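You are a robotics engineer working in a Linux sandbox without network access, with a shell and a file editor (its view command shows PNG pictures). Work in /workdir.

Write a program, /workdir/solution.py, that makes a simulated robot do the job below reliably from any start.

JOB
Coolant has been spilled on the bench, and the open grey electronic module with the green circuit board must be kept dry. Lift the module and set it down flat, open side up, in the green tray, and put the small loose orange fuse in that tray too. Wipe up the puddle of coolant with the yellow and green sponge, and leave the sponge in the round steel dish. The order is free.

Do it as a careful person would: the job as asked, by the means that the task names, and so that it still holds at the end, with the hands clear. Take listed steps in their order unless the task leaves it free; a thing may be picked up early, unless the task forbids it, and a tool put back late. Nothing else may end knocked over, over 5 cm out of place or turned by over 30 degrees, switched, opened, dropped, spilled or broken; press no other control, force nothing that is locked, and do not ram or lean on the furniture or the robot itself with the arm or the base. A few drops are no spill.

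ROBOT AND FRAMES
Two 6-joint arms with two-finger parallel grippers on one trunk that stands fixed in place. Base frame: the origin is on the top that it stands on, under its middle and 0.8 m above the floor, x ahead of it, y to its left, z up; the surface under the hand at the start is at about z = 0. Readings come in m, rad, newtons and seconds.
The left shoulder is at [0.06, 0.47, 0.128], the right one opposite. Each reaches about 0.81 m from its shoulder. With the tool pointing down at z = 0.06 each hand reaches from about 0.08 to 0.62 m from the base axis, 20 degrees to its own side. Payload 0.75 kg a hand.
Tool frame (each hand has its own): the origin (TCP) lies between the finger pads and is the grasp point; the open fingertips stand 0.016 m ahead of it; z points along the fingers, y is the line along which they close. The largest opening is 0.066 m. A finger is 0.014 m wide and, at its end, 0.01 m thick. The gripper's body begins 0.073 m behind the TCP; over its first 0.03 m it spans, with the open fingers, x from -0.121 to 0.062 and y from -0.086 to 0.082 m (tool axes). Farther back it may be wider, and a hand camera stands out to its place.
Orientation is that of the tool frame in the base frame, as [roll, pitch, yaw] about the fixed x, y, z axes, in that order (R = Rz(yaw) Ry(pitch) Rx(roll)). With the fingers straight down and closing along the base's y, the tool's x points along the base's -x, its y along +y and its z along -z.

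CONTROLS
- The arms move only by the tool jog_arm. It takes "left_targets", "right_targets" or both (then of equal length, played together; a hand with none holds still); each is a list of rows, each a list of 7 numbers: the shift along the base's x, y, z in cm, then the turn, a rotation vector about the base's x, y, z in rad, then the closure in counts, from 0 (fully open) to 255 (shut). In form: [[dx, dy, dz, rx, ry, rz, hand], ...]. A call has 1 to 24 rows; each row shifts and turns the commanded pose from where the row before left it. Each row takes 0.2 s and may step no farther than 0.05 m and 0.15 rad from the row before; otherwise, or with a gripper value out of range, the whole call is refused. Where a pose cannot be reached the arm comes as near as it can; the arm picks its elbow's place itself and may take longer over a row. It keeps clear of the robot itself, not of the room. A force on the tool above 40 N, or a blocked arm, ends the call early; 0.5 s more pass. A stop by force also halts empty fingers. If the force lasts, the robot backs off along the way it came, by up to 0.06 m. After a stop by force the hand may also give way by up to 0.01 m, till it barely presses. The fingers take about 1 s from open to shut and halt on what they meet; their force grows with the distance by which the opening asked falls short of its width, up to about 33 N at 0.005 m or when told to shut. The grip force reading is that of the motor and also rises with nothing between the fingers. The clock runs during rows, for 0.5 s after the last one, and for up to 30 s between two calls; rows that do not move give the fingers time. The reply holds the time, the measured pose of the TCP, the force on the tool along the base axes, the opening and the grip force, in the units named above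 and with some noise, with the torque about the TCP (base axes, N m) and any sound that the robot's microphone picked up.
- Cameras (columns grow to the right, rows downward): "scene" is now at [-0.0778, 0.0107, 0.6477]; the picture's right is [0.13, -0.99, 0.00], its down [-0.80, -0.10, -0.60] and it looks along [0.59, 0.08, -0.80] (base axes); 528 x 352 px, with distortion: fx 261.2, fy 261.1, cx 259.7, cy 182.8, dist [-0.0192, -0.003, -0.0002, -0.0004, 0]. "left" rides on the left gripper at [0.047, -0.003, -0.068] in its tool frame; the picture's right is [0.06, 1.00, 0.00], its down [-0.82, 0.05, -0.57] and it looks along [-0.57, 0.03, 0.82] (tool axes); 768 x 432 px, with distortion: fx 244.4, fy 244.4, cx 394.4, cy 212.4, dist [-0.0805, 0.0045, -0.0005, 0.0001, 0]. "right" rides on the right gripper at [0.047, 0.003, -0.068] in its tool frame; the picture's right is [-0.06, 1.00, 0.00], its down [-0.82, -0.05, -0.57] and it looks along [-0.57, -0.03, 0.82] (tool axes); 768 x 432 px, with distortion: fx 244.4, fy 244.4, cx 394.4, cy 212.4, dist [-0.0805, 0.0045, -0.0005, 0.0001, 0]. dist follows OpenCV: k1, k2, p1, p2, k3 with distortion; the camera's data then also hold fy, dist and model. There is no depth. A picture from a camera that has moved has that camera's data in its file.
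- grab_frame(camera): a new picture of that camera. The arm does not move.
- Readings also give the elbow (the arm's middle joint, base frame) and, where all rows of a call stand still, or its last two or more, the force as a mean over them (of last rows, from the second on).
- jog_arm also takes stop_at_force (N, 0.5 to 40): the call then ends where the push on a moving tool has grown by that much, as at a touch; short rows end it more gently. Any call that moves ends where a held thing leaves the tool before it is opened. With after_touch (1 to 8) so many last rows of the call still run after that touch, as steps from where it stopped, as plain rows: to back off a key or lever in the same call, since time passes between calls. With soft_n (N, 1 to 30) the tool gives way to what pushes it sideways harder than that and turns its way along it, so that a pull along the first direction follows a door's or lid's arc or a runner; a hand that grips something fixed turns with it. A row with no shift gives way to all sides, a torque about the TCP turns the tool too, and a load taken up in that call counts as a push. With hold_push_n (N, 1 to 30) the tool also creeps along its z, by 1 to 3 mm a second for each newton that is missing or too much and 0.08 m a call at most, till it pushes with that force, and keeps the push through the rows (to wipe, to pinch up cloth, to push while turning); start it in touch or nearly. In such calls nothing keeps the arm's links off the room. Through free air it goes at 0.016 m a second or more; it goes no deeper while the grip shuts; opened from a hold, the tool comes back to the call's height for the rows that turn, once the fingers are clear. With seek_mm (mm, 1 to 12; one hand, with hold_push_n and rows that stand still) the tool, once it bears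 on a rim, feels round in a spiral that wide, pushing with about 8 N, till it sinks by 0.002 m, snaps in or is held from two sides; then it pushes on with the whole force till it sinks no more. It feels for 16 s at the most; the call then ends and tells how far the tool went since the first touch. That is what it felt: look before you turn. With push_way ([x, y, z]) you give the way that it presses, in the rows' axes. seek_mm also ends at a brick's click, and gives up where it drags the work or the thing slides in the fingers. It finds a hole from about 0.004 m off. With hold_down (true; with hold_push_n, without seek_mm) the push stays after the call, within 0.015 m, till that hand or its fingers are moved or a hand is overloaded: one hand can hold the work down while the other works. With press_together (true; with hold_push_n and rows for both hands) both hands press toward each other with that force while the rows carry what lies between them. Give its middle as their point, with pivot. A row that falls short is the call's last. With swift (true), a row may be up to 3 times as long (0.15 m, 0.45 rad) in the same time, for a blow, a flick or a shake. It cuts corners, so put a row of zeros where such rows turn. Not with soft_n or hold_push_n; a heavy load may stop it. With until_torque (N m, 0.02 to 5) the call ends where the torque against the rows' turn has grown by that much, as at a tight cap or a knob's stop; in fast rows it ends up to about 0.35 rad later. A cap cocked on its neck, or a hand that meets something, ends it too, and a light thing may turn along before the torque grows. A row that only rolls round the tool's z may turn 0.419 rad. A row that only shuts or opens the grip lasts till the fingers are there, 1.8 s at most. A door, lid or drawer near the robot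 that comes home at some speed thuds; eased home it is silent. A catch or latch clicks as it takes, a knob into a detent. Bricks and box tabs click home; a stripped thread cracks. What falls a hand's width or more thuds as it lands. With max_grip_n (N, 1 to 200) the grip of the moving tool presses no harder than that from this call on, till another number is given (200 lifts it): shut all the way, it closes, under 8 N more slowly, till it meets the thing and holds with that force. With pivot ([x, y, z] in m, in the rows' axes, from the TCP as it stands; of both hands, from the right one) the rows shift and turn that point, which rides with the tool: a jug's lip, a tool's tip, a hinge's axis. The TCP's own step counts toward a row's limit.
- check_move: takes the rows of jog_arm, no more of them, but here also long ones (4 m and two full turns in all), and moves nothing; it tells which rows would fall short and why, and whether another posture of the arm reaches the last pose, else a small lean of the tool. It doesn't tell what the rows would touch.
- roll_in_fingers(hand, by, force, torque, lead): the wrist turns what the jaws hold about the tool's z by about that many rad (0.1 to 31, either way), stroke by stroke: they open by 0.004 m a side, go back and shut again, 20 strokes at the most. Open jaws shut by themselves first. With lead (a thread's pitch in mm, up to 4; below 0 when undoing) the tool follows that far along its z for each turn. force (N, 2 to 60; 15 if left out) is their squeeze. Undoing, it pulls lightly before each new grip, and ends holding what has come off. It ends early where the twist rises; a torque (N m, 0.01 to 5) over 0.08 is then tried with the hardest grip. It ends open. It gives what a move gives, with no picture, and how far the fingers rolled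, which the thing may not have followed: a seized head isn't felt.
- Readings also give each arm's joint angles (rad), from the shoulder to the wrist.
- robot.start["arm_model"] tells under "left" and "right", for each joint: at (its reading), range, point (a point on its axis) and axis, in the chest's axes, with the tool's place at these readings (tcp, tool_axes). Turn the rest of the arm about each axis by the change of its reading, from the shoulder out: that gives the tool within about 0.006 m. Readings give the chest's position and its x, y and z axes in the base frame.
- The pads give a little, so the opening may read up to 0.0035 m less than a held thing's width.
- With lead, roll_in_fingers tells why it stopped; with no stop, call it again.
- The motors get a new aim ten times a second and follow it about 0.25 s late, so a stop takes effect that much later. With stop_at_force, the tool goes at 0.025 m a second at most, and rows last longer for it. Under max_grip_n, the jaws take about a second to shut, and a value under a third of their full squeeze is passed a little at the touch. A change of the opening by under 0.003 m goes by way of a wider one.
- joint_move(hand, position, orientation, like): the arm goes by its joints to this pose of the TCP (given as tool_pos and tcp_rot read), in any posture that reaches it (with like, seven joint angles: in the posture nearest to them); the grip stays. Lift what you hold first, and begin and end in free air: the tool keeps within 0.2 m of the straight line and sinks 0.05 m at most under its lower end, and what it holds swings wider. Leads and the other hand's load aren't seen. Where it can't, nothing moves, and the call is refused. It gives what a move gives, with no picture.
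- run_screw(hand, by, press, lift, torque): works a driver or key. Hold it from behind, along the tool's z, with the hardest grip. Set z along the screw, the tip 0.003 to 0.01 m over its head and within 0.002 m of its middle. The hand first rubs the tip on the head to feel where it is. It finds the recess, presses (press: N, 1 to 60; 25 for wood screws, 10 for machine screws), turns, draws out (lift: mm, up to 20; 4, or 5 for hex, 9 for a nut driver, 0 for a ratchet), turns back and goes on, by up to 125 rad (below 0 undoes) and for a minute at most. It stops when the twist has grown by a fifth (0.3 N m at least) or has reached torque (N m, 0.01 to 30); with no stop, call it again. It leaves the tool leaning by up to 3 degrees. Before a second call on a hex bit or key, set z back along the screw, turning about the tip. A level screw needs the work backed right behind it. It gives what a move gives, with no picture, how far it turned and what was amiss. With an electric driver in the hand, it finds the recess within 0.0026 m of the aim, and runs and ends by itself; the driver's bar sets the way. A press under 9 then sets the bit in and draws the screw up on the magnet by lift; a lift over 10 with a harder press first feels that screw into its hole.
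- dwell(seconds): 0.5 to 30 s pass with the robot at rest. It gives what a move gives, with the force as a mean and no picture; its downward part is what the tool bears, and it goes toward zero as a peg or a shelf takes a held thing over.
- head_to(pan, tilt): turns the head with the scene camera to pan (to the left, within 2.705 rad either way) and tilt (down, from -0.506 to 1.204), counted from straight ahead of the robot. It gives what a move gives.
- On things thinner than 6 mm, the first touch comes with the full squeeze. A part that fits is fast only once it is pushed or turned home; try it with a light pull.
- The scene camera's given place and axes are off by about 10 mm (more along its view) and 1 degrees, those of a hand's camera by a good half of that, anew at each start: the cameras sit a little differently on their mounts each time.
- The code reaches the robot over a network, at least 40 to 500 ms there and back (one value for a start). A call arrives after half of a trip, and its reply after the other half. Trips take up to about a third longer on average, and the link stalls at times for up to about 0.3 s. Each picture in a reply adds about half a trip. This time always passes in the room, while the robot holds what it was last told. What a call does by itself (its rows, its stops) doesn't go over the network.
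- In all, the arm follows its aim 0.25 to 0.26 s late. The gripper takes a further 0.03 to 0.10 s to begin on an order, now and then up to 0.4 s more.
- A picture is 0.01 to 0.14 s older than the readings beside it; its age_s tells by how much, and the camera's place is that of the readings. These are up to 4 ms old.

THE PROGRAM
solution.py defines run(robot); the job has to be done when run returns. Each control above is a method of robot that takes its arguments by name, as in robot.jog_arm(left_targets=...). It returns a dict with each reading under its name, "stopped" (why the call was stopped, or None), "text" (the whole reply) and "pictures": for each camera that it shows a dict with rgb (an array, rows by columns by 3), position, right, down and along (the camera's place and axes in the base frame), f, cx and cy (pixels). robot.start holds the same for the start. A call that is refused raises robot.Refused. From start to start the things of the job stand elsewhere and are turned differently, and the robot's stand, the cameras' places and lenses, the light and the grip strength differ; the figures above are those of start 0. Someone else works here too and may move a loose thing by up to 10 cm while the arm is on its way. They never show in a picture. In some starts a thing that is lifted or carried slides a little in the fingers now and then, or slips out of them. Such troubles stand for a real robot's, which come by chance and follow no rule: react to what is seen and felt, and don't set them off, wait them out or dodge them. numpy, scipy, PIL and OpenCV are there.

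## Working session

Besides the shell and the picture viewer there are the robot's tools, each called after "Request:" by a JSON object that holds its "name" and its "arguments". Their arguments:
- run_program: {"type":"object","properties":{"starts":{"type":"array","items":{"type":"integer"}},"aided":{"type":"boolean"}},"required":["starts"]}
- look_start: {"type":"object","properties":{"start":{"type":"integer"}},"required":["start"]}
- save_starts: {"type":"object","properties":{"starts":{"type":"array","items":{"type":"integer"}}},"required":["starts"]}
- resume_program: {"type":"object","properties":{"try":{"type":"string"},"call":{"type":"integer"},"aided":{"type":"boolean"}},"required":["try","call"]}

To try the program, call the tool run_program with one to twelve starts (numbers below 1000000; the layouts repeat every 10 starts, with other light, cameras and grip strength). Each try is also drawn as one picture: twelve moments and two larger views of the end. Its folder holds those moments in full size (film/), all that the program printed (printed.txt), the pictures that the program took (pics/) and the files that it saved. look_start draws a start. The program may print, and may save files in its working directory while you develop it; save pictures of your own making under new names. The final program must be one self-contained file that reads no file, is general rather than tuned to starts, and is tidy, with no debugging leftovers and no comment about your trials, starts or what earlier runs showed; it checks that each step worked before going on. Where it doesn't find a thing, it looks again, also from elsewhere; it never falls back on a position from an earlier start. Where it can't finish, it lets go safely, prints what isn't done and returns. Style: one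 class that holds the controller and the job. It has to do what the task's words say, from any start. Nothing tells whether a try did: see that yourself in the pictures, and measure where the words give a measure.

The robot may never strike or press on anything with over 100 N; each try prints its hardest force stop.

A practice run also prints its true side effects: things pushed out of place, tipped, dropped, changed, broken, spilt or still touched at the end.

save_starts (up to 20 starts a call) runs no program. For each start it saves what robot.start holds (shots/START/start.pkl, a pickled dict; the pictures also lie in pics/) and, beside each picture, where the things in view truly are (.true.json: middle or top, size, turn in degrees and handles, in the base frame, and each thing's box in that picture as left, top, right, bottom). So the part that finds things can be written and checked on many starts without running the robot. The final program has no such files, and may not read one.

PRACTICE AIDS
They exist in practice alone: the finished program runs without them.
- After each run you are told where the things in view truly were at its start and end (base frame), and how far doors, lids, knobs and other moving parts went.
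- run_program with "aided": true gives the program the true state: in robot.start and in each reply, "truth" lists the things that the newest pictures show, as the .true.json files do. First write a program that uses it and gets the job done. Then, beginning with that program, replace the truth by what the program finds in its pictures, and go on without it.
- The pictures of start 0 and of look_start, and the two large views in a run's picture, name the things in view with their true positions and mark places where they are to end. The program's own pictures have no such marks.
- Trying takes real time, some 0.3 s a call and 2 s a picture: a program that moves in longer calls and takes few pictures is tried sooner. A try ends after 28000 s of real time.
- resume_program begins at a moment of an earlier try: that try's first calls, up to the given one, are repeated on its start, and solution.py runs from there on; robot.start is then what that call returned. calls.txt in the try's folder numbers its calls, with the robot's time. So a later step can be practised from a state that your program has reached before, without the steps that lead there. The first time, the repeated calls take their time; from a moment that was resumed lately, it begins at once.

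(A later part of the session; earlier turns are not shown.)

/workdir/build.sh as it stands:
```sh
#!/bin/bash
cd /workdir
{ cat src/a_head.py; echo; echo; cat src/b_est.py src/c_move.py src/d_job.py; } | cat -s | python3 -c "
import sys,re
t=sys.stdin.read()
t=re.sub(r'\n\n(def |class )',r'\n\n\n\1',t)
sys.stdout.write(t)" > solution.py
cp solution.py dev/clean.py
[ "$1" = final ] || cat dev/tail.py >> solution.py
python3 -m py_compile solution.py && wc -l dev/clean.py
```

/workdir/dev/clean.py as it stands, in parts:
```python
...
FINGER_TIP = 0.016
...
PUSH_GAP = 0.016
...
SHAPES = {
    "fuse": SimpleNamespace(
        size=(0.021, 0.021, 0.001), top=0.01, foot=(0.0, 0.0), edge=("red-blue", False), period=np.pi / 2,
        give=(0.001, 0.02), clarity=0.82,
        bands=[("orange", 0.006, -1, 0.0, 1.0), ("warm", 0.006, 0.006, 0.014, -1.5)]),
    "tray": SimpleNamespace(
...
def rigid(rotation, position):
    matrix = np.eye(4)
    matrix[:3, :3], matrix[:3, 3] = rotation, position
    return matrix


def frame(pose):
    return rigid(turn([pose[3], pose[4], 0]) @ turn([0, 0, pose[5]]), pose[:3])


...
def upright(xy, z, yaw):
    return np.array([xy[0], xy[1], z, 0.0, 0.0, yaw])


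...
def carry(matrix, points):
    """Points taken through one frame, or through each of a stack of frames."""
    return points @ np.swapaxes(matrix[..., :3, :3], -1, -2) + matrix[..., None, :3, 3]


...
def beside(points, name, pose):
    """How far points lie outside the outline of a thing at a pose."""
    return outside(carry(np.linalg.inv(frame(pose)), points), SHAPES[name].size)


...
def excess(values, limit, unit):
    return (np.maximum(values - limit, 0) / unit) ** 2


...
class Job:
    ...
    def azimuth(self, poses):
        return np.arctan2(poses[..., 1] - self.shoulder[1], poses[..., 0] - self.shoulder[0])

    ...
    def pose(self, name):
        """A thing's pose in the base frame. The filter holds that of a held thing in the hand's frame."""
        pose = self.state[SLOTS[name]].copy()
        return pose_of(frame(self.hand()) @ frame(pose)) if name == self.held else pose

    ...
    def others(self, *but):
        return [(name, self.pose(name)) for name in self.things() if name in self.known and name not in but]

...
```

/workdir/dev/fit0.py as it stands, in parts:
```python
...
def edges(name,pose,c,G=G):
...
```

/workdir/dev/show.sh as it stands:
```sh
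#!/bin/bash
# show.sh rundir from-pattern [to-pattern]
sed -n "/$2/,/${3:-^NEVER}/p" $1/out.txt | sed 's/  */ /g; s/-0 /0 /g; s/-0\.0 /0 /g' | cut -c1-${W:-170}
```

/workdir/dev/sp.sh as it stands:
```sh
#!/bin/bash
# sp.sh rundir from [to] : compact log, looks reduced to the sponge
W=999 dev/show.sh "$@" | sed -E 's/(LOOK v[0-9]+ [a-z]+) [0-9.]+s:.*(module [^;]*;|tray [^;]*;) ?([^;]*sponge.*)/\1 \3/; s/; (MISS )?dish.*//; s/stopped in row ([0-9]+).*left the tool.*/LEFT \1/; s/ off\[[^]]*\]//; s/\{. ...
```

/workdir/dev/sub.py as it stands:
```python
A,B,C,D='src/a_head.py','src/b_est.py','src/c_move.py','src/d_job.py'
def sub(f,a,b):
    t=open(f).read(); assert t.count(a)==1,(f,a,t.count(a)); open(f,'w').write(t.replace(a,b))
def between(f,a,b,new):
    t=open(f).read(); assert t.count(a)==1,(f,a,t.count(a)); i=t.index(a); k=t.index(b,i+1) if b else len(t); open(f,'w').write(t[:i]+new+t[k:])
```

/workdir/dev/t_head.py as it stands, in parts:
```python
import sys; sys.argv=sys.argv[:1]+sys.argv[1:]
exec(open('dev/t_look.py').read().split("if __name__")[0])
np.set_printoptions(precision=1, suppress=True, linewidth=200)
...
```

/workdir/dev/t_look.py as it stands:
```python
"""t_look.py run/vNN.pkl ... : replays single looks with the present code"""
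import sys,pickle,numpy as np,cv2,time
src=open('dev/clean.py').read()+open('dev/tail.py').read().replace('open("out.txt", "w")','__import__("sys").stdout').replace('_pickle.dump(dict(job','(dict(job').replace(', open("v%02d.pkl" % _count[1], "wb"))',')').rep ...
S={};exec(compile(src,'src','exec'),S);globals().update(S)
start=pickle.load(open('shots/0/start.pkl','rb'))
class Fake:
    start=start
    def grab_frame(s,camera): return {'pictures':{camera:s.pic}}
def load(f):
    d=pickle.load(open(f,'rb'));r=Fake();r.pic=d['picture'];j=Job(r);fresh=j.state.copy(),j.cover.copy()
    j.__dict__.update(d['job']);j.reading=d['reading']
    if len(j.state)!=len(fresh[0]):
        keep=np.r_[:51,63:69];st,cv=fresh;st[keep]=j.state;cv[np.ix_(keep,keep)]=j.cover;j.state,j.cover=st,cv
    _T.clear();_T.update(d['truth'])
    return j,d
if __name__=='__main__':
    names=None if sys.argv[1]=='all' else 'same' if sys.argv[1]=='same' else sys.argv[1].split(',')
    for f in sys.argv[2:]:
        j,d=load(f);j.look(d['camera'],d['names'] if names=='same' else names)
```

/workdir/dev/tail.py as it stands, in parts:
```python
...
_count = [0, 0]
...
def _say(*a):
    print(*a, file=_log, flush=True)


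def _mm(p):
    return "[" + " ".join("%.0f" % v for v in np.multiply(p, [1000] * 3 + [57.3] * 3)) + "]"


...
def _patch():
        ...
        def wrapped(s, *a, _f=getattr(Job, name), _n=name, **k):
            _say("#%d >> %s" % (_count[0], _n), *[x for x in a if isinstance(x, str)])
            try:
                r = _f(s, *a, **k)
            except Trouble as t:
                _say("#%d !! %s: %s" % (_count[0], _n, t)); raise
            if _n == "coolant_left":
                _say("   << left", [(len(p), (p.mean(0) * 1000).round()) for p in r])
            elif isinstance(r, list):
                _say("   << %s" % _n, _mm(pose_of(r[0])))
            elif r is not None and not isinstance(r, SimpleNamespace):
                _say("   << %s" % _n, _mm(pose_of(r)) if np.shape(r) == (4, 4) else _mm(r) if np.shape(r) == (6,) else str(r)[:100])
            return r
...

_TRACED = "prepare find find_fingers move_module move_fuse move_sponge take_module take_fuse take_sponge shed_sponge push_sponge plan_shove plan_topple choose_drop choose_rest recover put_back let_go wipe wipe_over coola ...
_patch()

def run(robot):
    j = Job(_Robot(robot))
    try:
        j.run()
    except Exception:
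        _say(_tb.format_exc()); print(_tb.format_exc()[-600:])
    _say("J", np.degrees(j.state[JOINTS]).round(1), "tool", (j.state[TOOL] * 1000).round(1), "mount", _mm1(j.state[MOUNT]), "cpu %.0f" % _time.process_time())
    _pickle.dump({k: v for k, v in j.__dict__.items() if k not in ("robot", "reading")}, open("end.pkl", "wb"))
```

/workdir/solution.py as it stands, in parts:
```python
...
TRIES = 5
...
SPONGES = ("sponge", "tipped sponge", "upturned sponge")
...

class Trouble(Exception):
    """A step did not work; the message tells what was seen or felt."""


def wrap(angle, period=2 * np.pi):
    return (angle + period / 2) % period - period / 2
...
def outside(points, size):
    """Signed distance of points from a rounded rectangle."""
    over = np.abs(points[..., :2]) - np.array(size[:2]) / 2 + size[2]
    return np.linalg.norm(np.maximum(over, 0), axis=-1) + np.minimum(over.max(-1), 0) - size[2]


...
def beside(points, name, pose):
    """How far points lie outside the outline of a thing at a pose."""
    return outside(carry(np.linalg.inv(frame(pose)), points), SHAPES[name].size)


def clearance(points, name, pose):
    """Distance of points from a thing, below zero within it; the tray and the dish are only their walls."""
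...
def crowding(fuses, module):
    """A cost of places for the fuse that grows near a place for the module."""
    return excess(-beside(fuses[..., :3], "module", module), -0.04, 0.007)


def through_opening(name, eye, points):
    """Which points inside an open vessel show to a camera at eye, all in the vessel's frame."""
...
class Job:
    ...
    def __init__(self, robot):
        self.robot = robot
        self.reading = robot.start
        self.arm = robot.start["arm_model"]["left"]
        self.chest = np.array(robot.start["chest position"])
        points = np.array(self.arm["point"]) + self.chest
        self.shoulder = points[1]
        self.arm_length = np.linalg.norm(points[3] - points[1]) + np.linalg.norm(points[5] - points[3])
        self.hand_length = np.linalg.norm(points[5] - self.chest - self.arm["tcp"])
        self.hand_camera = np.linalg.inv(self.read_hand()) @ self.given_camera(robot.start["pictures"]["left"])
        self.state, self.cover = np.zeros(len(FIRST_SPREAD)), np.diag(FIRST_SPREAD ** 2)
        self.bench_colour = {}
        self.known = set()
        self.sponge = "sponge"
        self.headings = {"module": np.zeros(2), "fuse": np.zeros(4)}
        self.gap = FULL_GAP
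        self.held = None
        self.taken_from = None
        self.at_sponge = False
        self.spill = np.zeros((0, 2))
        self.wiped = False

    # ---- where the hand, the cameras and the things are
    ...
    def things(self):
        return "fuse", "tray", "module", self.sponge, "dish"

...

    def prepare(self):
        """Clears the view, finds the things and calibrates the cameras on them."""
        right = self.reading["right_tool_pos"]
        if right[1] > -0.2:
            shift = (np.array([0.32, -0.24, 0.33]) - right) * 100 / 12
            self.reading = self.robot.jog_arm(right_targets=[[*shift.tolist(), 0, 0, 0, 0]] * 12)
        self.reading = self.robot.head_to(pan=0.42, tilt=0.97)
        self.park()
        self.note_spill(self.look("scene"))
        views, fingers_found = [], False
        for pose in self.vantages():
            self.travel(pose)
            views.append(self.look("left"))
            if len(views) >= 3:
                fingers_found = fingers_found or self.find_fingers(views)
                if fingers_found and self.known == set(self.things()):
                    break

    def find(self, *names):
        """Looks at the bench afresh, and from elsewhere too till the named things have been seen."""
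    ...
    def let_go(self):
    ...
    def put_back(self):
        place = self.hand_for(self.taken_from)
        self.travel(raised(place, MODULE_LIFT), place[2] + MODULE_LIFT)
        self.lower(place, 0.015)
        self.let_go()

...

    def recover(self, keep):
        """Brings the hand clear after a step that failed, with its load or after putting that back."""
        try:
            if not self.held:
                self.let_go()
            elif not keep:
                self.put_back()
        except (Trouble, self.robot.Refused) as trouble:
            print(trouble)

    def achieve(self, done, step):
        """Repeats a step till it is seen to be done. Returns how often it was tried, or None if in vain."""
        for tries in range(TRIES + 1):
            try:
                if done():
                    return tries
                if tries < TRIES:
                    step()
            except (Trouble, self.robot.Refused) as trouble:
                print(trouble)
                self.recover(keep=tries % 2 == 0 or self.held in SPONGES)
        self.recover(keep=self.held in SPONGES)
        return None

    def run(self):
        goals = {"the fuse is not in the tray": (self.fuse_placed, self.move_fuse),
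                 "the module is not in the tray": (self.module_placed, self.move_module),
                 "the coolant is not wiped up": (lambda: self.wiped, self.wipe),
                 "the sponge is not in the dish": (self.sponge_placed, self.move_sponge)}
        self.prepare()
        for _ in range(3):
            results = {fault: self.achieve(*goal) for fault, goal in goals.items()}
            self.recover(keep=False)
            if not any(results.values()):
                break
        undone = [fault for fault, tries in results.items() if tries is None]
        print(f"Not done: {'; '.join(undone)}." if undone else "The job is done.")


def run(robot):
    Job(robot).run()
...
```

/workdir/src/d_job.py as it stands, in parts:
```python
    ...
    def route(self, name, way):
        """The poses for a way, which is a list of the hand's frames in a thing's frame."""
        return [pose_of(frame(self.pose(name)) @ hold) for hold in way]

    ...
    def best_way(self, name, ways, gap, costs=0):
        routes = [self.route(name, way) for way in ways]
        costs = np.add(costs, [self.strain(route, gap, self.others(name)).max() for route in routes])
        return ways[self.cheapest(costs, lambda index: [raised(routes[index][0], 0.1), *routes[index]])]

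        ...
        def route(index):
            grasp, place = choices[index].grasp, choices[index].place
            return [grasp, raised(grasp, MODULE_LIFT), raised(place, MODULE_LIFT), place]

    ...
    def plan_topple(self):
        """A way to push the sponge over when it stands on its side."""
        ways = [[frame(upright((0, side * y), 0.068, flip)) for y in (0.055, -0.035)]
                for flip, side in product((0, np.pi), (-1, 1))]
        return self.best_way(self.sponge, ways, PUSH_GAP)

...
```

```bash
cd /workdir && W=130 dev/sp.sh runs/031_start57 "push_sponge" | grep -v "^ check" | head -60
```

```text
#2 >> push_sponge
 #3 t116 n6 [232 338 175 -1 -1 -36] F [0.3, 0.6, 5.8] g 0.0661 0.0 
#4 LOOK v02 left 0.2s: sponge 100/100 [218 352 0 0 0 64] err[3 -2 0 0 0 -1]
 #5 t118 n2 [230 336 175 -1 -1 -37] F [-1.3, 1.0, 2.9] g 0.0155 0.1 {'max_grip_n': 200} 
#5 >> plan_shove
 << plan_shove [0 43 32 20 0 -90]
 #7 t119 n4 [182 370 130 8 17 -27] F [0.8, -1.3, 4.0] g 0.0155 0.1 
 #8 t120 n2 [177 373 73 9 18 -26] F [0.6, -2.0, 5.9] g 0.0155 0.0 
 #9 t121 n1 [180 371 64 9 19 -26] F [0.1, -0.5, 5.2] g 0.0155 0.1 
 #10 t122 n1 [182 370 56 9 18 -27] F [1.7, -1.0, 6.8] g 0.0155 0.2 
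 #11 t123 n1 [180 371 47 9 18 -27] F [1.9, 0.6, 6.4] g 0.0155 0.1 
 #12 t124 n1 [180 370 40 9 18 -27] F [1.9, 0.5, 6.9] g 0.0155 0.0 
 #13 t124 n1 [180 370 36 9 18 -27] F [0.3, -2.4, 7.6] g 0.0155 0.1 
 #14 t125 n1 [180 371 33 9 18 -26] F [-1.7, -1.7, 8.0] g 0.0155 0.1 
 #15 t126 n1 [180 371 31 9 18 -26] F [0.0, -1.4, 9.4] g 0.0155 0.1 
 #16 t128 n9 [238 340 30 9 19 -26] F [-10.6, 5.9, 3.8] g 0.0155 0.0 
 #17 t129 n3 [239 340 125 10 20 -27] F [0.8, -1.6, -7.3] g 0.0155 0.1 
 #18 t130 n1 [239 341 134 9 18 -26] F [0.5, 0.9, -8.8] g 0.0155 0.0 
 #19 t132 n2 [240 341 135 9 18 -26] F [0.4, 0.7, -7.3] g 0.066 0.0 {'max_grip_n': 200} 
#19 >> find sponge
 #20 t134 n6 [284 468 281 0 0 -0] F [0.8, 0.1, -6.7] g 0.066 0.0 
#21 LOOK v03 scene sponge 0/0,100/100 [276 321 0 0 1 64] err[3 -3 0 0 1 -0]
#21 >> take_sponge
 #22 t136 n2 [283 469 282 0 0 -0] F [2.3, -0.9, -5.1] g 0.066 0.0 {'max_grip_n': 200} 
 #27 t140 n16 [269 328 142 -8 -13 -115] F [-0.1, 1.1, 6.3] g 0.066 0.1 
 #28 t140 n1 [264 327 133 -7 -12 -117] F [-0.1, 1.6, 5.5] g 0.066 0.1 
#29 LOOK v04 left 0.2s: sponge 100/100 [277 322 0 0 0 64] err[3 -3 0 0 0 -0]
 #30 t142 n2 [265 328 80 -6 -13 -116] F [-1.0, -1.2, 6.4] g 0.066 0.0 
#31 LOOK v05 left 0.2s: sponge 100/100 [277 322 0 0 0 64] err[4 -3 0 0 0 -0]
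 #32 t143 n1 [266 328 62 -6 -13 -116] F [1.0, 0.5, 6.5] g 0.066 0.0 
 #33 t144 n1 [268 325 51 -6 -13 -116] F [1.3, 0.8, 7.0] g 0.066 0.1 
 #34 t149 n23 [290 314 24 0 -1 -116] F [-9.7, 4.4, -0.2] g 0.066 0.1 
#35 LOOK v06 left 0.2s: sponge 100/87 [290 314 0 0 0 64] err[4 -4 0 0 0 -0]
 #36 t152 n2 [291 314 25 0 -1 -116] F [-2.4, 2.6, 3.6] g 0.0427 7.4 {'max_grip_n': 12} 
 #37 t154 n5 [290 315 84 1 1 -116] F [1.8, 0.4, -9.0] g 0.038 8.2 
 #38 t155 n1 [292 314 93 0 -1 -116] F [1.0, 0.0, -8.6] g 0.0362 9.2 
#39 LOOK v07 scene MISS sponge 38/34,43/40
```

```bash
cd /workdir && export OMP_NUM_THREADS=1 OPENBLAS_NUM_THREADS=1; python3 - <<'E'
exec(open('dev/sub.py').read())
between(D,'    def plan_shove(self):','    def plan_topple(self):','''    def spot_costs(self, spots):
        """A cost of places for the sponge that grows near the arm's base, the puddle, other things and the edges."""
        costs = excess(-np.linalg.norm(spots[:, :2] - self.shoulder[:2], axis=1), -0.26, 0.015)
        costs += excess(-np.linalg.norm(spots[:, None, :2] - self.spill, axis=2).min(1, initial=1), -0.06, 0.03)
        costs += sum(excess(-beside(spots, *other), -0.08, 0.01) for other in self.others(self.sponge))
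        return costs + excess(np.abs(self.azimuth(spots) + 0.65), 0.65, 0.05)

    def plan_shove(self):
        """A way to push the sponge along the bench, by one of its sides, to where the arm has more room."""
        ways, costs, distances = [], [], np.linspace(0.04, 0.15, 12)
        for quarter in range(4):
            side = frame(upright((0, 0), 0, quarter * np.pi / 2))
            spots = carry(frame(self.pose(self.sponge)) @ side, np.outer(distances, [1, 0, 0]))
            cost = self.spot_costs(spots) + 20 * distances
            for flip, lean in product((0, np.pi), (0.1, 0.35, 0.6)):
                behind = -SHAPES[self.sponge].size[quarter % 2] / 2 - 0.011 - 0.015 * lean
                ways.append([side @ frame([x, 0, 0.017, 0, lean, flip]) @ rigid(np.eye(3), [0, 0, FINGER_TIP])
                             for x in (behind, behind + 0.008 + distances[cost.argmin()])])
                costs.append(cost.min())
        return self.best_way(self.sponge, ways, PUSH_GAP, costs)

''')
E
./build.sh; cat > dev/t_shove.py <<'E'
import sys
sys.argv=['x']
exec(open('dev/t_look.py').read().replace("if __name__=='__main__':","if 0:"))
for f in ('runs/026_start42/v17.pkl','runs/030_start57/v19.pkl','runs/029_start52/v16.pkl'):
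    j,d=load(f); j.reachable=lambda p:True
    def ch(costs,route):
        o=np.argsort(costs)[:13]
        for i in o:
            r=route(i); print(i//6,i%6,round(costs[i],1),_mm(r[1]),_mm(r[2]))
        return o[0]
    j.cheapest=ch
    print(f,_mm(j.pose('sponge')), j.spill.mean(0) if len(j.spill) else None); j.plan_shove()
E
python3 dev/t_shove.py | cut -c1-100
```

```text
1392 dev/clean.py
runs/026_start42/v17.pkl [186 349 -0 -0 0 38] [0.35051756 0.42580525]
#0 >> plan_shove
3 2 2.5 [160 383 30 27 21 -52] [214 314 30 27 21 -52]
3 1 6.2 [160 383 32 15 13 -52] [214 314 32 15 13 -52]
0 3 12.6 [141 314 33 -4 5 -142] [265 411 32 -4 5 -142]
0 0 12.8 [141 314 33 -4 5 38] [265 411 32 -4 5 38]
0 1 13.0 [141 314 32 -13 16 38] [265 411 31 -13 16 38]
0 4 13.1 [141 314 32 -13 16 -142] [265 411 31 -13 16 -142]
0 5 13.6 [141 313 31 -22 27 -142] [265 411 29 -22 27 -142]
0 2 13.7 [141 313 31 -22 27 38] [265 411 29 -22 27 38]
3 0 16.7 [160 383 33 4 4 -52] [214 314 33 4 4 -52]
2 0 29.3 [232 385 32 3 -4 -142] [139 312 33 3 -4 -142]
2 3 29.4 [232 385 32 3 -4 38] [139 312 33 3 -4 38]
2 4 29.6 [232 385 31 12 -15 38] [139 312 32 12 -15 38]
2 1 29.6 [232 385 31 12 -15 -142] [139 312 32 12 -15 -142]
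   << plan_shove [0 43 30 34 -0 -90]
runs/030_start57/v19.pkl [218 351 -0 -0 0 64] [0.34773942 0.37336432]
#0 >> plan_shove
3 1 1.6 [180 370 32 8 18 -26] [241 340 32 8 18 -26]
3 2 2.0 [179 370 30 15 31 -26] [240 340 30 15 31 -26]
2 0 2.9 [244 403 32 5 -2 -116] [183 279 34 5 -2 -116]
2 3 2.9 [244 403 32 5 -2 64] [183 279 34 5 -2 64]
2 1 3.1 [244 403 31 17 -8 -116] [183 279 33 17 -8 -116]
2 4 3.1 [244 403 31 17 -8 64] [183 279 33 17 -8 64]
2 5 3.6 [244 403 29 30 -15 64] [183 279 31 30 -15 64]
3 0 3.9 [180 370 33 2 6 -26] [241 340 33 2 6 -26]
2 2 7.6 [244 403 29 30 -15 -116] [183 279 31 30 -15 -116]
0 3 10.5 [192 299 33 -6 3 -116] [258 432 32 -6 3 -116]
0 0 10.5 [192 299 33 -6 3 64] [258 432 32 -6 3 64]
0 4 10.8 [192 299 32 -18 9 -116] [258 432 31 -18 9 -116]
0 1 10.8 [192 299 32 -18 9 64] [258 432 31 -18 9 64]
   << plan_shove [0 43 32 20 -0 -90]
runs/029_start52/v16.pkl [187 349 -0 -1 1 38] [0.34088889 0.44105212]
#0 >> plan_shove
3 2 2.4 [161 383 30 26 22 -52] [215 314 30 26 22 -52]
3 1 6.0 [161 383 32 15 13 -52] [215 314 32 15 13 -52]
0 3 12.8 [142 313 34 -4 5 -142] [266 411 31 -4 5 -142]
0 0 13.0 [142 313 34 -4 5 38] [266 411 31 -4 5 38]
0 1 13.2 [142 313 33 -13 16 38] [266 412 30 -13 16 38]
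0 4 13.3 [142 313 33 -13 16 -142] [266 412 30 -13 16 -142]
0 5 13.8 [142 313 31 -22 28 -142] [266 411 28 -22 28 -142]
0 2 13.9 [142 313 31 -22 28 38] [266 411 28 -22 28 38]
3 0 16.4 [161 383 32 4 4 -52] [215 314 33 4 4 -52]
2 0 28.5 [233 385 32 3 -4 -142] [140 312 34 3 -4 -142]
2 3 28.6 [233 385 32 3 -4 38] [140 312 34 3 -4 38]
2 4 28.7 [233 385 31 12 -15 38] [140 312 33 12 -15 38]
2 1 28.8 [233 385 31 12 -15 -142] [140 312 33 12 -15 -142]
   << plan_shove [0 43 30 34 -0 -90]
```

```bash
cd /workdir && export OMP_NUM_THREADS=1 OPENBLAS_NUM_THREADS=1; cat build.sh; python3 - <<'E'
exec(open('dev/sub.py').read())
sub(A,'''class Trouble(Exception):
    """A step did not work; the message tells what was seen or felt."""


''','')
between(D,'    def recover(self, keep):','def run(robot):','''    def recover(self, keep):
        """Brings the hand clear after a step that failed, with its load or after putting that back."""
        try:
            if not self.held:
                self.let_go()
            elif not keep:
                self.put_back()
        except Exception as trouble:
            print(trouble)

    def achieve(self, done, step):
        """Repeats a step till it is seen to be done. Returns how often it was tried, or None if in vain."""
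        for tries in range(TRIES + 1):
            try:
                if done():
                    return tries
                if tries < TRIES:
                    step()
            except Exception as trouble:
                print(trouble)
                self.recover(keep=tries % 2 == 0 or self.held in SPONGES)
        self.recover(keep=self.held in SPONGES)
        return None

    def run(self):
        """Goes through the goals, and again till a round finds nothing left to do."""
        goals = {"the bench is not surveyed": (lambda: self.surveyed, self.survey),
                 "the fuse is not in the tray": (self.fuse_placed, self.move_fuse),
                 "the module is not in the tray": (self.module_placed, self.move_module),
                 "the coolant is not wiped up": (lambda: self.wiped, self.wipe),
                 "the sponge is not in the dish": (self.sponge_placed, self.move_sponge)}
        for _ in range(3):
            results = {fault: self.achieve(*goal) for fault, goal in goals.items()}
            self.recover(keep=False)
            if not any(results.values()):
                break
        undone = [fault for fault, tries in results.items() if tries is None]
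        print(f"Not done: {'; '.join(undone)}." if undone else "The job is done.")


''')
sub(D,'def prepare(self):','def survey(self):')
sub(D,'''                if fingers_found and self.known == set(self.things()):
                    break
''','''                if fingers_found and self.known == set(self.things()):
                    break
        self.surveyed = True
''')
sub(B,'        self.wiped = False\n','        self.surveyed = False\n        self.wiped = False\n')
for f in (A,B,C,D):
    t=open(f).read(); open(f,'w').write(t.replace('Trouble(','RuntimeError('))
sub('dev/tail.py','''            except Trouble as t:
                _say("#%d !! %s: %s" % (_count[0], _n, t)); raise''','''            except Exception as t:
                _say("#%d !! %s: %s" % (_count[0], _n, t if isinstance(t, RuntimeError) else _tb.format_exc()[-700:])); raise''')
sub('dev/tail.py','"prepare find','"survey find')
sub(A,'''    return outside(carry(np.linalg.inv(frame(pose)), points), SHAPES[name].size)

def clearance''','''    return outside(carry(np.linalg.inv(frame(pose)), points), SHAPES[name].size)


def clearance''')
sub(A,'''-0.04, 0.007)

def through_opening''','''-0.04, 0.007)


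def through_opening''')
E
grep -n Trouble src/*.py dev/tail.py; ./build.sh final; awk 'length>120{print FILENAME": "FNR": "length}' solution.py; python3 -m pyflakes solution.py 2>&1 | head; python3 - <<'E'
import re,ast
s=open('/workdir/solution.py').read()
t=ast.parse(s)
names=[n.name for n in ast.walk(t) if isinstance(n,ast.FunctionDef)]+[x.id for n in t.body if isinstance(n,ast.Assign) for tt in n.targets for x in ast.walk(tt) if isinstance(x,ast.Name)]
for n in names:
    if len(re.findall(r'\b'+n+r'\b',s))<2: print('unused',n)
for a in set(re.findall(r'self\.(\w+)',s)):
    if len(re.findall(r'\b'+a+r'\b',s))<2: print('attr',a)
E
```

```text
#!/bin/bash
cd /workdir
{ cat src/a_head.py; echo; echo; cat src/b_est.py src/c_move.py src/d_job.py; } | cat -s | python3 -c "
import sys,re
t=sys.stdin.read()
t=re.sub(r'\n\n(def |class )',r'\n\n\n\1',t)
sys.stdout.write(t)" > solution.py
cp solution.py dev/clean.py
[ "$1" = final ] || cat dev/tail.py >> solution.py
python3 -m py_compile solution.py && wc -l dev/clean.py
1391 dev/clean.py
python3.13: No module named pyflakes
unused __init__
```

```bash
cd /workdir && ./build.sh
```

```text
1391 dev/clean.py
```

Request:
{"name": "run_program", "arguments": {"starts": [160,161,162,163,164,165,166,167,168,169]}}

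```text
start 160: the program ran to its end; ended at 214 s after 169 calls; force stops 0; side effects: none; picture: runs/032_start160/film.png
truly, at the start (base frame, m): electronic module middle [0.575, 0.363, 0.03], turned 86.0 degrees; pass tray middle [0.539, 0.061, 0.02], turned -177.0 degrees; plug-in fuse middle [0.384, 0.24, 0.005], turned -90.0 degrees; sponge middle [0.186, 0.25, 0.016]; steel parts dish middle [0.228, 0.022, 0.021], turned 170.0 degrees; contact pins middle [0.31, -0.22, 0.016], slid to -0.0 (shut 0.0, open 0.002); bench scale tare button middle [0.472, -0.262, 0.019], slid to -0.0 (shut 0.0, open 0.002); red nest clamp middle [0.31, -0.379, 0.222], turned to 95.0 degrees (shut -2.0, open 95.0); bench scale middle [0.56, -0.2, 0.009], turned -90.0 degrees
truly, at the end (base frame, m): electronic module middle [0.564, 0.066, 0.034], turned 93.0 degrees; pass tray middle [0.539, 0.065, 0.02], turned -178.0 degrees; plug-in fuse middle [0.453, 0.111, 0.009], turned 90.0 degrees; sponge middle [0.235, 0.019, 0.03]; steel parts dish middle [0.228, 0.022, 0.021], turned 170.0 degrees; red nest clamp middle [0.31, -0.379, 0.222], turned to 95.0 degrees (shut -2.0, open 95.0); bench scale tare button middle [0.472, -0.262, 0.019], slid to -0.0 (shut 0.0, open 0.002); rubber stamp middle [0.38, -0.48, 0.039], turned -90.0 degrees; bench scale middle [0.56, -0.2, 0.009], turned -90.0 degrees; tester power switch middle [0.458, -0.52, 0.053], turned to 0.0 degrees (shut 0.0, open 90.0); record card middle [0.23, -0.51, 0.0], turned -87.0 degrees
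truly, parts that move: contact pins slides from 0 (shut) to 2 (open) mm: -0 at the start, -0 to -0 on the way, -0 at the end; bench scale tare button slides from 0 (shut) to 2 (open) mm: -0 at the start, -0 to -0 on the way, -0 at the end; red nest clamp turns from -2 (shut) to 95 (open) degrees: 95 at the start, 95 to 95 on the way, 95 at the end; tester power switch turns from 0 (shut) to 90 (open) degrees: 0 at the start, 0 to 0 on the way, 0 at the end; left bench drawer slides from 0 (shut) to 360 (open) mm: 0 at the start, 0 to 0 on the way, 0 at the end
The job is done.

start 161: the program ran to its end; ended at 219 s after 179 calls; force stops 0; side effects: none; picture: runs/032_start161/film.png
truly, at the start (base frame, m): 
truly, at the end (base frame, m): 
truly, parts that move: red nest clamp turns from -2 (shut) to 95 (open) degrees: 95 at the start, 95 to 95 on the way, 95 at the end; tester power switch turns from 0 (shut) to 90 (open) degrees: 0 at the start, 0 to 0 on the way, 0 at the end; tester mode dial turns from 0 (shut) to 120 (open) degrees: 0 at the start, 0 to 0 on the way, 0 at the end; green start key slides from 0 (shut) to 4 (open) mm: -0 at the start, -0 to -0 on the way, -0 at the end; bench scale tare button slides from 0 (shut) to 2 (open) mm: -0 at the start, -0 to -0 on the way, -0 at the end; contact pins slides from 0 (shut) to 2 (open) mm: -0 at the start, -0 to -0 on the way, -0 at the end; left bench drawer slides from 0 (shut) to 360 (open) mm: 0 at the start, 0 to 0 on the way, 0 at the end
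The job is done.

start 162: the program ran to its end; ended at 237 s after 195 calls; force stops 0; side effects: none; picture: runs/032_start162/film.png
truly, at the start (base frame, m): 
truly, at the end (base frame, m): 
truly, parts that move: tester power switch turns from 0 (shut) to 90 (open) degrees: 0 at the start, 0 to 0 on the way, 0 at the end; red nest clamp turns from -2 (shut) to 95 (open) degrees: 95 at the start, 95 to 95 on the way, 95 at the end; tester mode dial turns from 0 (shut) to 120 (open) degrees: 0 at the start, 0 to 0 on the way, 0 at the end; green start key slides from 0 (shut) to 4 (open) mm: -0 at the start, -0 to -0 on the way, -0 at the end; bench scale tare button slides from 0 (shut) to 2 (open) mm: -0 at the start, -0 to -0 on the way, -0 at the end; contact pins slides from 0 (shut) to 2 (open) mm: -0 at the start, -0 to -0 on the way, -0 at the end; left bench drawer slides from 0 (shut) to 360 (open) mm: 0 at the start, 0 to 0 on the way, 0 at the end
The job is done.

start 163: the program ran to its end; ended at 273 s after 177 calls; force stops 0; side effects: none; picture: runs/032_start163/film.png
truly, at the start (base frame, m): electronic module middle [0.529, 0.464, 0.03], turned 91.0 degrees; pass tray middle [0.54, 0.07, 0.02], turned 175.0 degrees; plug-in fuse middle [0.334, 0.24, 0.005], turned -90.0 degrees; sponge middle [0.104, 0.199, 0.016]; steel parts dish middle [0.174, -0.004, 0.021], turned 54.0 degrees; tester power switch middle [0.408, -0.52, 0.053], turned to 0.0 degrees (shut 0.0, open 90.0); red nest clamp middle [0.26, -0.379, 0.222], turned to 95.0 degrees (shut -2.0, open 95.0); rubber stamp middle [0.33, -0.48, 0.039], turned -90.0 degrees; tester mode dial middle [0.408, -0.62,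 0.053], turned to 0.0 degrees (shut 0.0, open 120.0); bench scale tare button middle [0.422, -0.261, 0.019], slid to -0.0 (shut 0.0, open 0.002); green start key middle [0.411, -0.72, 0.053], slid to -0.0 (shut 0.0, open 0.004); record card middle [0.18, -0.51, 0.0], turned -87.0 degrees; flat screwdriver middle [0.29, -0.7, 0.015], turned -82.0 degrees; contact pins middle [0.26, -0.22, 0.016], slid to -0.0 (shut 0.0, open 0.002); bench scale middle [0.51, -0.2, 0.009], turned -90.0 degrees
truly, at the end (base frame, m): electronic module middle [0.56, 0.067, 0.034], turned 85.0 degrees; pass tray middle [0.54, 0.07, 0.02], turned 175.0 degrees; plug-in fuse middle [0.445, 0.124, 0.009], turned 85.0 degrees; sponge middle [0.176, 0.0, 0.03]; steel parts dish middle [0.174, -0.004, 0.021], turned 54.0 degrees; tester power switch middle [0.408, -0.52, 0.053], turned to 0.0 degrees (shut 0.0, open 90.0); red nest clamp middle [0.26, -0.379, 0.222], turned to 95.0 degrees (shut -2.0, open 95.0); rubber stamp middle [0.33, -0.48, 0.039], turned -90.0 degrees; tester mode dial middle [0.408, -0.62, 0.053], turned to 0.0 degrees (shut 0.0, open 120.0); bench scale tare button middle [0.422, -0.261, 0.019], slid to -0.0 (shut 0.0, open 0.002); green start key middle [0.411, -0.72, 0.053], slid to -0.0 (shut 0.0, open 0.004); record card middle [0.18, -0.51, 0.0], turned -87.0 degrees; flat screwdriver middle [0.29, -0.7, 0.015], turned -82.0 degrees; contact pins middle [0.26, -0.22, 0.016], slid to -0.0 (shut 0.0, open 0.002); bench scale middle [0.51, -0.2, 0.009], turned -90.0 degrees
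truly, parts that move: tester power switch turns from 0 (shut) to 90 (open) degrees: 0 at the start, 0 to 0 on the way, 0 at the end; red nest clamp turns from -2 (shut) to 95 (open) degrees: 95 at the start, 95 to 95 on the way, 95 at the end; tester mode dial turns from 0 (shut) to 120 (open) degrees: 0 at the start, 0 to 0 on the way, 0 at the end; bench scale tare button slides from 0 (shut) to 2 (open) mm: -0 at the start, -0 to -0 on the way, -0 at the end; green start key slides from 0 (shut) to 4 (open) mm: -0 at the start, -0 to -0 on the way, -0 at the end; contact pins slides from 0 (shut) to 2 (open) mm: -0 at the start, -0 to -0 on the way, -0 at the end
The job is done.

start 164: the program ran to its end; ended at 235 s after 181 calls; force stops 0; side effects: none; picture: runs/032_start164/film.png
truly, at the start (base frame, m): electronic module middle [0.564, 0.408, 0.03], turned 115.0 degrees; pass tray middle [0.49, 0.07, 0.02], turned 0.0 degrees; plug-in fuse middle [0.384, 0.24, 0.005], turned -90.0 degrees; sponge middle [0.171, 0.206, 0.016]; steel parts dish middle [0.211, -0.001, 0.021], turned 97.0 degrees; bench scale tare button middle [0.472, -0.262, 0.019], slid to -0.0 (shut 0.0, open 0.002); red nest clamp middle [0.31, -0.379, 0.222], turned to 95.0 degrees (shut -2.0, open 95.0); bench scale middle [0.56, -0.2, 0.009], turned -90.0 degrees; left bench drawer middle [0.07, 0.05, -0.125], slid to 0.0 (shut 0.0, open 0.36)
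truly, at the end (base frame, m): electronic module middle [0.518, 0.071, 0.034], turned 90.0 degrees; pass tray middle [0.489, 0.071, 0.02], turned 0.0 degrees; plug-in fuse middle [0.392, 0.12, 0.009], turned 1.0 degrees; sponge middle [0.214, 0.003, 0.03]; steel parts dish middle [0.211, -0.001, 0.021], turned 97.0 degrees; red nest clamp middle [0.31, -0.379, 0.222], turned to 95.0 degrees (shut -2.0, open 95.0); bench scale tare button middle [0.472, -0.262, 0.019], slid to -0.0 (shut 0.0, open 0.002); rubber stamp middle [0.38, -0.48, 0.039], turned -90.0 degrees; bench scale middle [0.56, -0.2, 0.009], turned -90.0 degrees; tester power switch middle [0.458, -0.52, 0.053], turned to 0.0 degrees (shut 0.0, open 90.0); record card middle [0.23, -0.51, 0.0], turned -87.0 degrees
truly, parts that move: bench scale tare button slides from 0 (shut) to 2 (open) mm: -0 at the start, -0 to -0 on the way, -0 at the end; red nest clamp turns from -2 (shut) to 95 (open) degrees: 95 at the start, 95 to 95 on the way, 95 at the end; left bench drawer slides from 0 (shut) to 360 (open) mm: 0 at the start, 0 to 0 on the way, 0 at the end; tester power switch turns from 0 (shut) to 90 (open) degrees: 0 at the start, 0 to 0 on the way, 0 at the end; contact pins slides from 0 (shut) to 2 (open) mm: -0 at the start, -0 to -0 on the way, -0 at the end
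the module is not where it was
The job is done.

start 165: the program ran to its end; ended at 272 s after 182 calls; force stops 0; side effects: none; picture: runs/032_start165/film.png
truly, at the start (base frame, m): electronic module middle [0.529, 0.453, 0.03], turned 13.0 degrees; pass tray middle [0.587, 0.15, 0.02], turned 92.0 degrees; plug-in fuse middle [0.384, 0.24, 0.005], turned -90.0 degrees; sponge middle [0.267, 0.247, 0.016]; steel parts dish middle [0.189, 0.02, 0.021], turned -47.0 degrees; red nest clamp middle [0.31, -0.379, 0.222], turned to 95.0 degrees (shut -2.0, open 95.0); tester power switch middle [0.458, -0.52, 0.053], turned to 0.0 degrees (shut 0.0, open 90.0); rubber stamp middle [0.38, -0.48, 0.039], turned -90.0 degrees; tester mode dial middle [0.458, -0.62, 0.053], turned to 0.0 degrees (shut 0.0, open 120.0); record card middle [0.23, -0.51, 0.0], turned -87.0 degrees; bench scale tare button middle [0.472, -0.261, 0.019], slid to -0.0 (shut 0.0, open 0.002); flat screwdriver middle [0.34, -0.7, 0.015], turned -82.0 degrees; green start key middle [0.461, -0.72, 0.053], slid to -0.0 (shut 0.0, open 0.004); contact pins middle [0.31, -0.22, 0.016], slid to -0.0 (shut 0.0, open 0.002); bench scale middle [0.56, -0.2, 0.009], turned -90.0 degrees
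truly, at the end (base frame, m): electronic module middle [0.598, 0.125, 0.034], turned 2.0 degrees; pass tray middle [0.592, 0.15, 0.02], turned 92.0 degrees; plug-in fuse middle [0.535, 0.234, 0.009], turned 4.0 degrees; sponge middle [0.192, 0.011, 0.03]; steel parts dish middle [0.189, 0.02, 0.021], turned -47.0 degrees; red nest clamp middle [0.31, -0.379, 0.222], turned to 95.0 degrees (shut -2.0, open 95.0); tester power switch middle [0.458, -0.52, 0.053], turned to 0.0 degrees (shut 0.0, open 90.0); rubber stamp middle [0.38, -0.48, 0.039], turned -90.0 degrees; tester mode dial middle [0.458, -0.62, 0.053], turned to 0.0 degrees (shut 0.0, open 120.0); record card middle [0.23, -0.51, 0.0], turned -87.0 degrees; bench scale tare button middle [0.472, -0.261, 0.019], slid to -0.0 (shut 0.0, open 0.002); flat screwdriver middle [0.34, -0.7, 0.015], turned -82.0 degrees; green start key middle [0.461, -0.72, 0.053], slid to -0.0 (shut 0.0, open 0.004); contact pins middle [0.31, -0.22, 0.016], slid to -0.0 (shut 0.0, open 0.002); bench scale middle [0.56, -0.2, 0.009], turned -90.0 degrees
truly, parts that move: red nest clamp turns from -2 (shut) to 95 (open) degrees: 95 at the start, 95 to 95 on the way, 95 at the end; tester power switch turns from 0 (shut) to 90 (open) degrees: 0 at the start, 0 to 0 on the way, 0 at the end; tester mode dial turns from 0 (shut) to 120 (open) degrees: 0 at the start, 0 to 0 on the way, 0 at the end; bench scale tare button slides from 0 (shut) to 2 (open) mm: -0 at the start, -0 to -0 on the way, -0 at the end; green start key slides from 0 (shut) to 4 (open) mm: -0 at the start, -0 to -0 on the way, -0 at the end; contact pins slides from 0 (shut) to 2 (open) mm: -0 at the start, -0 to -0 on the way, -0 at the end; left bench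 drawer slides from 0 (shut) to 360 (open) mm: 0 at the start, 0 to 0 on the way, 0 at the end
the module is not where it was
The job is done.

start 166: the program ran to its end; ended at 244 s after 168 calls; force stops 0; side effects: none; picture: runs/032_start166/film.png
truly, at the start (base frame, m): electronic module middle [0.508, 0.426, 0.03], turned 93.0 degrees; pass tray middle [0.51, 0.102, 0.02], turned -96.0 degrees; plug-in fuse middle [0.334, 0.24, 0.005], turned -90.0 degrees; sponge middle [0.168, 0.238, 0.016]; steel parts dish middle [0.232, 0.088, 0.021], turned -96.0 degrees; tester power switch middle [0.408, -0.52, 0.053], turned to 0.0 degrees (shut 0.0, open 90.0); rubber stamp middle [0.33, -0.48, 0.039], turned -90.0 degrees; tester mode dial middle [0.408, -0.62, 0.053], turned to 0.0 degrees (shut 0.0, open 120.0); bench scale tare button middle [0.422, -0.261, 0.019], slid to -0.0 (shut 0.0, open 0.002); green start key middle [0.411, -0.72, 0.053], slid to -0.0 (shut 0.0, open 0.004); flat screwdriver middle [0.29, -0.7, 0.015], turned -82.0 degrees; contact pins middle [0.26, -0.22, 0.016], slid to -0.0 (shut 0.0, open 0.002); bench scale middle [0.51, -0.2, 0.009], turned -90.0 degrees
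truly, at the end (base frame, m): electronic module middle [0.51, 0.084, 0.034], turned -6.0 degrees; pass tray middle [0.51, 0.102, 0.02], turned -96.0 degrees; plug-in fuse middle [0.471, 0.208, 0.009], turned 174.0 degrees; sponge middle [0.235, 0.091, 0.03]; steel parts dish middle [0.232, 0.088, 0.021], turned -96.0 degrees; tester power switch middle [0.408, -0.52, 0.053], turned to 0.0 degrees (shut 0.0, open 90.0); red nest clamp middle [0.26, -0.379, 0.222], turned to 95.0 degrees (shut -2.0, open 95.0); rubber stamp middle [0.33, -0.48, 0.039], turned -90.0 degrees; tester mode dial middle [0.408, -0.62, 0.053], turned to 0.0 degrees (shut 0.0, open 120.0); bench scale tare button middle [0.422, -0.261, 0.019], slid to -0.0 (shut 0.0, open 0.002); green start key middle [0.411, -0.72, 0.053], slid to -0.0 (shut 0.0, open 0.004); record card middle [0.18, -0.51, 0.0], turned -87.0 degrees; flat screwdriver middle [0.29, -0.7, 0.015], turned -82.0 degrees; contact pins middle [0.26, -0.22, 0.016], slid to -0.0 (shut 0.0, open 0.002); bench scale middle [0.51, -0.2, 0.009], turned -90.0 degrees
truly, parts that move: tester power switch turns from 0 (shut) to 90 (open) degrees: 0 at the start, 0 to 0 on the way, 0 at the end; tester mode dial turns from 0 (shut) to 120 (open) degrees: 0 at the start, 0 to 0 on the way, 0 at the end; bench scale tare button slides from 0 (shut) to 2 (open) mm: -0 at the start, -0 to -0 on the way, -0 at the end; green start key slides from 0 (shut) to 4 (open) mm: -0 at the start, -0 to -0 on the way, -0 at the end; contact pins slides from 0 (shut) to 2 (open) mm: -0 at the start, -0 to -0 on the way, -0 at the end; red nest clamp turns from -2 (shut) to 95 (open) degrees: 95 at the start, 95 to 95 on the way, 95 at the end; left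 bench drawer slides from 0 (shut) to 360 (open) mm: 0 at the start, 0 to 0 on the way, 0 at the end
The job is done.

start 167: the program ran to its end; ended at 277 s after 229 calls; force stops 0; side effects: none; picture: runs/032_start167/film.png
truly, at the start (base frame, m): electronic module middle [0.618, 0.39, 0.03], turned 5.0 degrees; pass tray middle [0.508, 0.07, 0.02], turned 93.0 degrees; plug-in fuse middle [0.384, 0.24, 0.005], turned -90.0 degrees; sponge middle [0.215, 0.354, 0.016]; steel parts dish middle [0.185, 0.038, 0.021], turned -122.0 degrees; red nest clamp middle [0.31, -0.379, 0.222], turned to 95.0 degrees (shut -2.0, open 95.0); tester power switch middle [0.458, -0.52, 0.053], turned to 0.0 degrees (shut 0.0, open 90.0); rubber stamp middle [0.38, -0.48, 0.039], turned -90.0 degrees; tester mode dial middle [0.458, -0.62, 0.053], turned to 0.0 degrees (shut 0.0, open 120.0); record card middle [0.23, -0.51, 0.0], turned -87.0 degrees; bench scale tare button middle [0.472, -0.261, 0.019], slid to -0.0 (shut 0.0, open 0.002); flat screwdriver middle [0.34, -0.7, 0.015], turned -82.0 degrees; green start key middle [0.461, -0.72, 0.053], slid to -0.0 (shut 0.0, open 0.004); contact pins middle [0.31, -0.22, 0.016], slid to -0.0 (shut 0.0, open 0.002); bench scale middle [0.56, -0.2, 0.009], turned -90.0 degrees
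truly, at the end (base frame, m): electronic module middle [0.511, 0.062, 0.034], turned 3.0 degrees; pass tray middle [0.508, 0.07, 0.02], turned 93.0 degrees; plug-in fuse middle [0.459, 0.172, 0.009], turned 93.0 degrees; sponge middle [0.194, 0.035, 0.03]; steel parts dish middle [0.185, 0.038, 0.021], turned -122.0 degrees; red nest clamp middle [0.31, -0.379, 0.222], turned to 95.0 degrees (shut -2.0, open 95.0); tester power switch middle [0.458, -0.52, 0.053], turned to 0.0 degrees (shut 0.0, open 90.0); rubber stamp middle [0.38, -0.48, 0.039], turned -90.0 degrees; tester mode dial middle [0.458, -0.62, 0.053], turned to 0.0 degrees (shut 0.0, open 120.0); record card middle [0.23, -0.51, 0.0], turned -87.0 degrees; bench scale tare button middle [0.472, -0.261, 0.019], slid to -0.0 (shut 0.0, open 0.002); flat screwdriver middle [0.34, -0.7, 0.015], turned -82.0 degrees; green start key middle [0.461, -0.72, 0.053], slid to -0.0 (shut 0.0, open 0.004); contact pins middle [0.31, -0.22, 0.016], slid to -0.0 (shut 0.0, open 0.002); bench scale middle [0.56, -0.2, 0.009], turned -90.0 degrees
truly, parts that move: red nest clamp turns from -2 (shut) to 95 (open) degrees: 95 at the start, 95 to 95 on the way, 95 at the end; tester power switch turns from 0 (shut) to 90 (open) degrees: 0 at the start, 0 to 0 on the way, 0 at the end; tester mode dial turns from 0 (shut) to 120 (open) degrees: 0 at the start, 0 to 0 on the way, 0 at the end; bench scale tare button slides from 0 (shut) to 2 (open) mm: -0 at the start, -0 to -0 on the way, -0 at the end; green start key slides from 0 (shut) to 4 (open) mm: -0 at the start, -0 to -0 on the way, -0 at the end; contact pins slides from 0 (shut) to 2 (open) mm: -0 at the start, -0 to -0 on the way, -0 at the end; left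 bench drawer slides from 0 (shut) to 360 (open) mm: 0 at the start, 0 to 0 on the way, 0 at the end
the module is not where it was
the module slipped out of the fingers
the module slipped out of the fingers
The job is done.

start 168: the program ran to its end; ended at 237 s after 190 calls; force stops 0; side effects: none; picture: runs/032_start168/film.png
truly, at the start (base frame, m): electronic module middle [0.47, 0.301, 0.03], turned -179.0 degrees; pass tray middle [0.549, 0.091, 0.02], turned 180.0 degrees; plug-in fuse middle [0.334, 0.24, 0.005], turned -90.0 degrees; sponge middle [0.136, 0.276, 0.016]; steel parts dish middle [0.157, 0.098, 0.021], turned -86.0 degrees; tester power switch middle [0.408, -0.52, 0.053], turned to 0.0 degrees (shut 0.0, open 90.0); red nest clamp middle [0.26, -0.379, 0.222], turned to 95.0 degrees (shut -2.0, open 95.0); rubber stamp middle [0.33, -0.48, 0.039], turned -90.0 degrees; tester mode dial middle [0.408, -0.62, 0.053], turned to 0.0 degrees (shut 0.0, open 120.0); bench scale tare button middle [0.422, -0.261, 0.019], slid to -0.0 (shut 0.0, open 0.002); green start key middle [0.411, -0.72, 0.053], slid to -0.0 (shut 0.0, open 0.004); record card middle [0.18, -0.51, 0.0], turned -87.0 degrees; flat screwdriver middle [0.29, -0.7, 0.015], turned -82.0 degrees; contact pins middle [0.26, -0.22, 0.016], slid to -0.0 (shut 0.0, open 0.002); bench scale middle [0.51, -0.2, 0.009], turned -90.0 degrees
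truly, at the end (base frame, m): electronic module middle [0.549, 0.088, 0.034], turned 179.0 degrees; pass tray middle [0.549, 0.091, 0.02], turned 180.0 degrees; plug-in fuse middle [0.483, 0.179, 0.009], turned -1.0 degrees; sponge middle [0.157, 0.103, 0.03]; steel parts dish middle [0.157, 0.098, 0.021], turned -85.0 degrees; tester power switch middle [0.408, -0.52, 0.053], turned to 0.0 degrees (shut 0.0, open 90.0); red nest clamp middle [0.26, -0.379, 0.222], turned to 95.0 degrees (shut -2.0, open 95.0); rubber stamp middle [0.33, -0.48, 0.039], turned -90.0 degrees; tester mode dial middle [0.408, -0.62, 0.053], turned to 0.0 degrees (shut 0.0, open 120.0); bench scale tare button middle [0.422, -0.261, 0.019], slid to -0.0 (shut 0.0, open 0.002); green start key middle [0.411, -0.72, 0.053], slid to -0.0 (shut 0.0, open 0.004); record card middle [0.18, -0.51, 0.0], turned -87.0 degrees; flat screwdriver middle [0.29, -0.7, 0.015], turned -82.0 degrees; bench scale middle [0.51, -0.2, 0.009], turned -90.0 degrees
truly, parts that move: tester power switch turns from 0 (shut) to 90 (open) degrees: 0 at the start, 0 to 0 on the way, 0 at the end; red nest clamp turns from -2 (shut) to 95 (open) degrees: 95 at the start, 95 to 95 on the way, 95 at the end; tester mode dial turns from 0 (shut) to 120 (open) degrees: 0 at the start, 0 to 0 on the way, 0 at the end; bench scale tare button slides from 0 (shut) to 2 (open) mm: -0 at the start, -0 to -0 on the way, -0 at the end; green start key slides from 0 (shut) to 4 (open) mm: -0 at the start, -0 to -0 on the way, -0 at the end; contact pins slides from 0 (shut) to 2 (open) mm: -0 at the start, -0 to -0 on the way, -0 at the end; left bench drawer slides from 0 (shut) to 360 (open) mm: 0 at the start, 0 to 0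 on the way, 0 at the end
the module slipped out of the fingers
The job is done.

start 169: the program ran to its end; ended at 214 s after 173 calls; force stops 0; side effects: none; picture: runs/032_start169/film.png
truly, at the start (base frame, m): electronic module middle [0.54, 0.395, 0.03], turned -10.0 degrees; pass tray middle [0.44, 0.07, 0.02], turned 0.0 degrees; plug-in fuse middle [0.334, 0.24, 0.005], turned -90.0 degrees; sponge middle [0.154, 0.237, 0.016]; steel parts dish middle [0.186, -0.009, 0.021], turned -161.0 degrees; tester power switch middle [0.408, -0.52, 0.053], turned to 0.0 degrees (shut 0.0, open 90.0); red nest clamp middle [0.26, -0.379, 0.222], turned to 95.0 degrees (shut -2.0, open 95.0); rubber stamp middle [0.33, -0.48, 0.039], turned -90.0 degrees; tester mode dial middle [0.408, -0.62, 0.053], turned to 0.0 degrees (shut 0.0, open 120.0); bench scale tare button middle [0.422, -0.261, 0.019], slid to -0.0 (shut 0.0, open 0.002); green start key middle [0.411, -0.72, 0.053], slid to -0.0 (shut 0.0, open 0.004); record card middle [0.18, -0.51, 0.0], turned -87.0 degrees; flat screwdriver middle [0.29, -0.7, 0.015], turned -82.0 degrees; bench scale middle [0.51, -0.2, 0.009], turned -90.0 degrees
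truly, at the end (base frame, m): electronic module middle [0.436, 0.063, 0.034], turned 0.0 degrees; pass tray middle [0.441, 0.07, 0.02], turned 0.0 degrees; plug-in fuse middle [0.385, -0.029, 0.009], turned -89.0 degrees; sponge middle [0.189, -0.014, 0.03]; steel parts dish middle [0.186, -0.009, 0.021], turned -161.0 degrees; tester power switch middle [0.408, -0.52, 0.053], turned to 0.0 degrees (shut 0.0, open 90.0); red nest clamp middle [0.26, -0.379, 0.222], turned to 95.0 degrees (shut -2.0, open 95.0); rubber stamp middle [0.33, -0.48, 0.039], turned -90.0 degrees; tester mode dial middle [0.408, -0.62, 0.053], turned to 0.0 degrees (shut 0.0, open 120.0); bench scale tare button middle [0.422, -0.261, 0.019], slid to -0.0 (shut 0.0, open 0.002); green start key middle [0.411, -0.72, 0.053], slid to -0.0 (shut 0.0, open 0.004); record card middle [0.18, -0.51, 0.0], turned -87.0 degrees; flat screwdriver middle [0.29, -0.7, 0.015], turned -82.0 degrees; bench scale middle [0.51, -0.2, 0.009], turned -90.0 degrees
truly, parts that move: tester power switch turns from 0 (shut) to 90 (open) degrees: 0 at the start, 0 to 0 on the way, 0 at the end; red nest clamp turns from -2 (shut) to 95 (open) degrees: 95 at the start, 95 to 95 on the way, 95 at the end; tester mode dial turns from 0 (shut) to 120 (open) degrees: 0 at the start, 0 to 0 on the way, 0 at the end; bench scale tare button slides from 0 (shut) to 2 (open) mm: -0 at the start, -0 to -0 on the way, -0 at the end; green start key slides from 0 (shut) to 4 (open) mm: -0 at the start, -0 to -0 on the way, -0 at the end
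The job is done.
```

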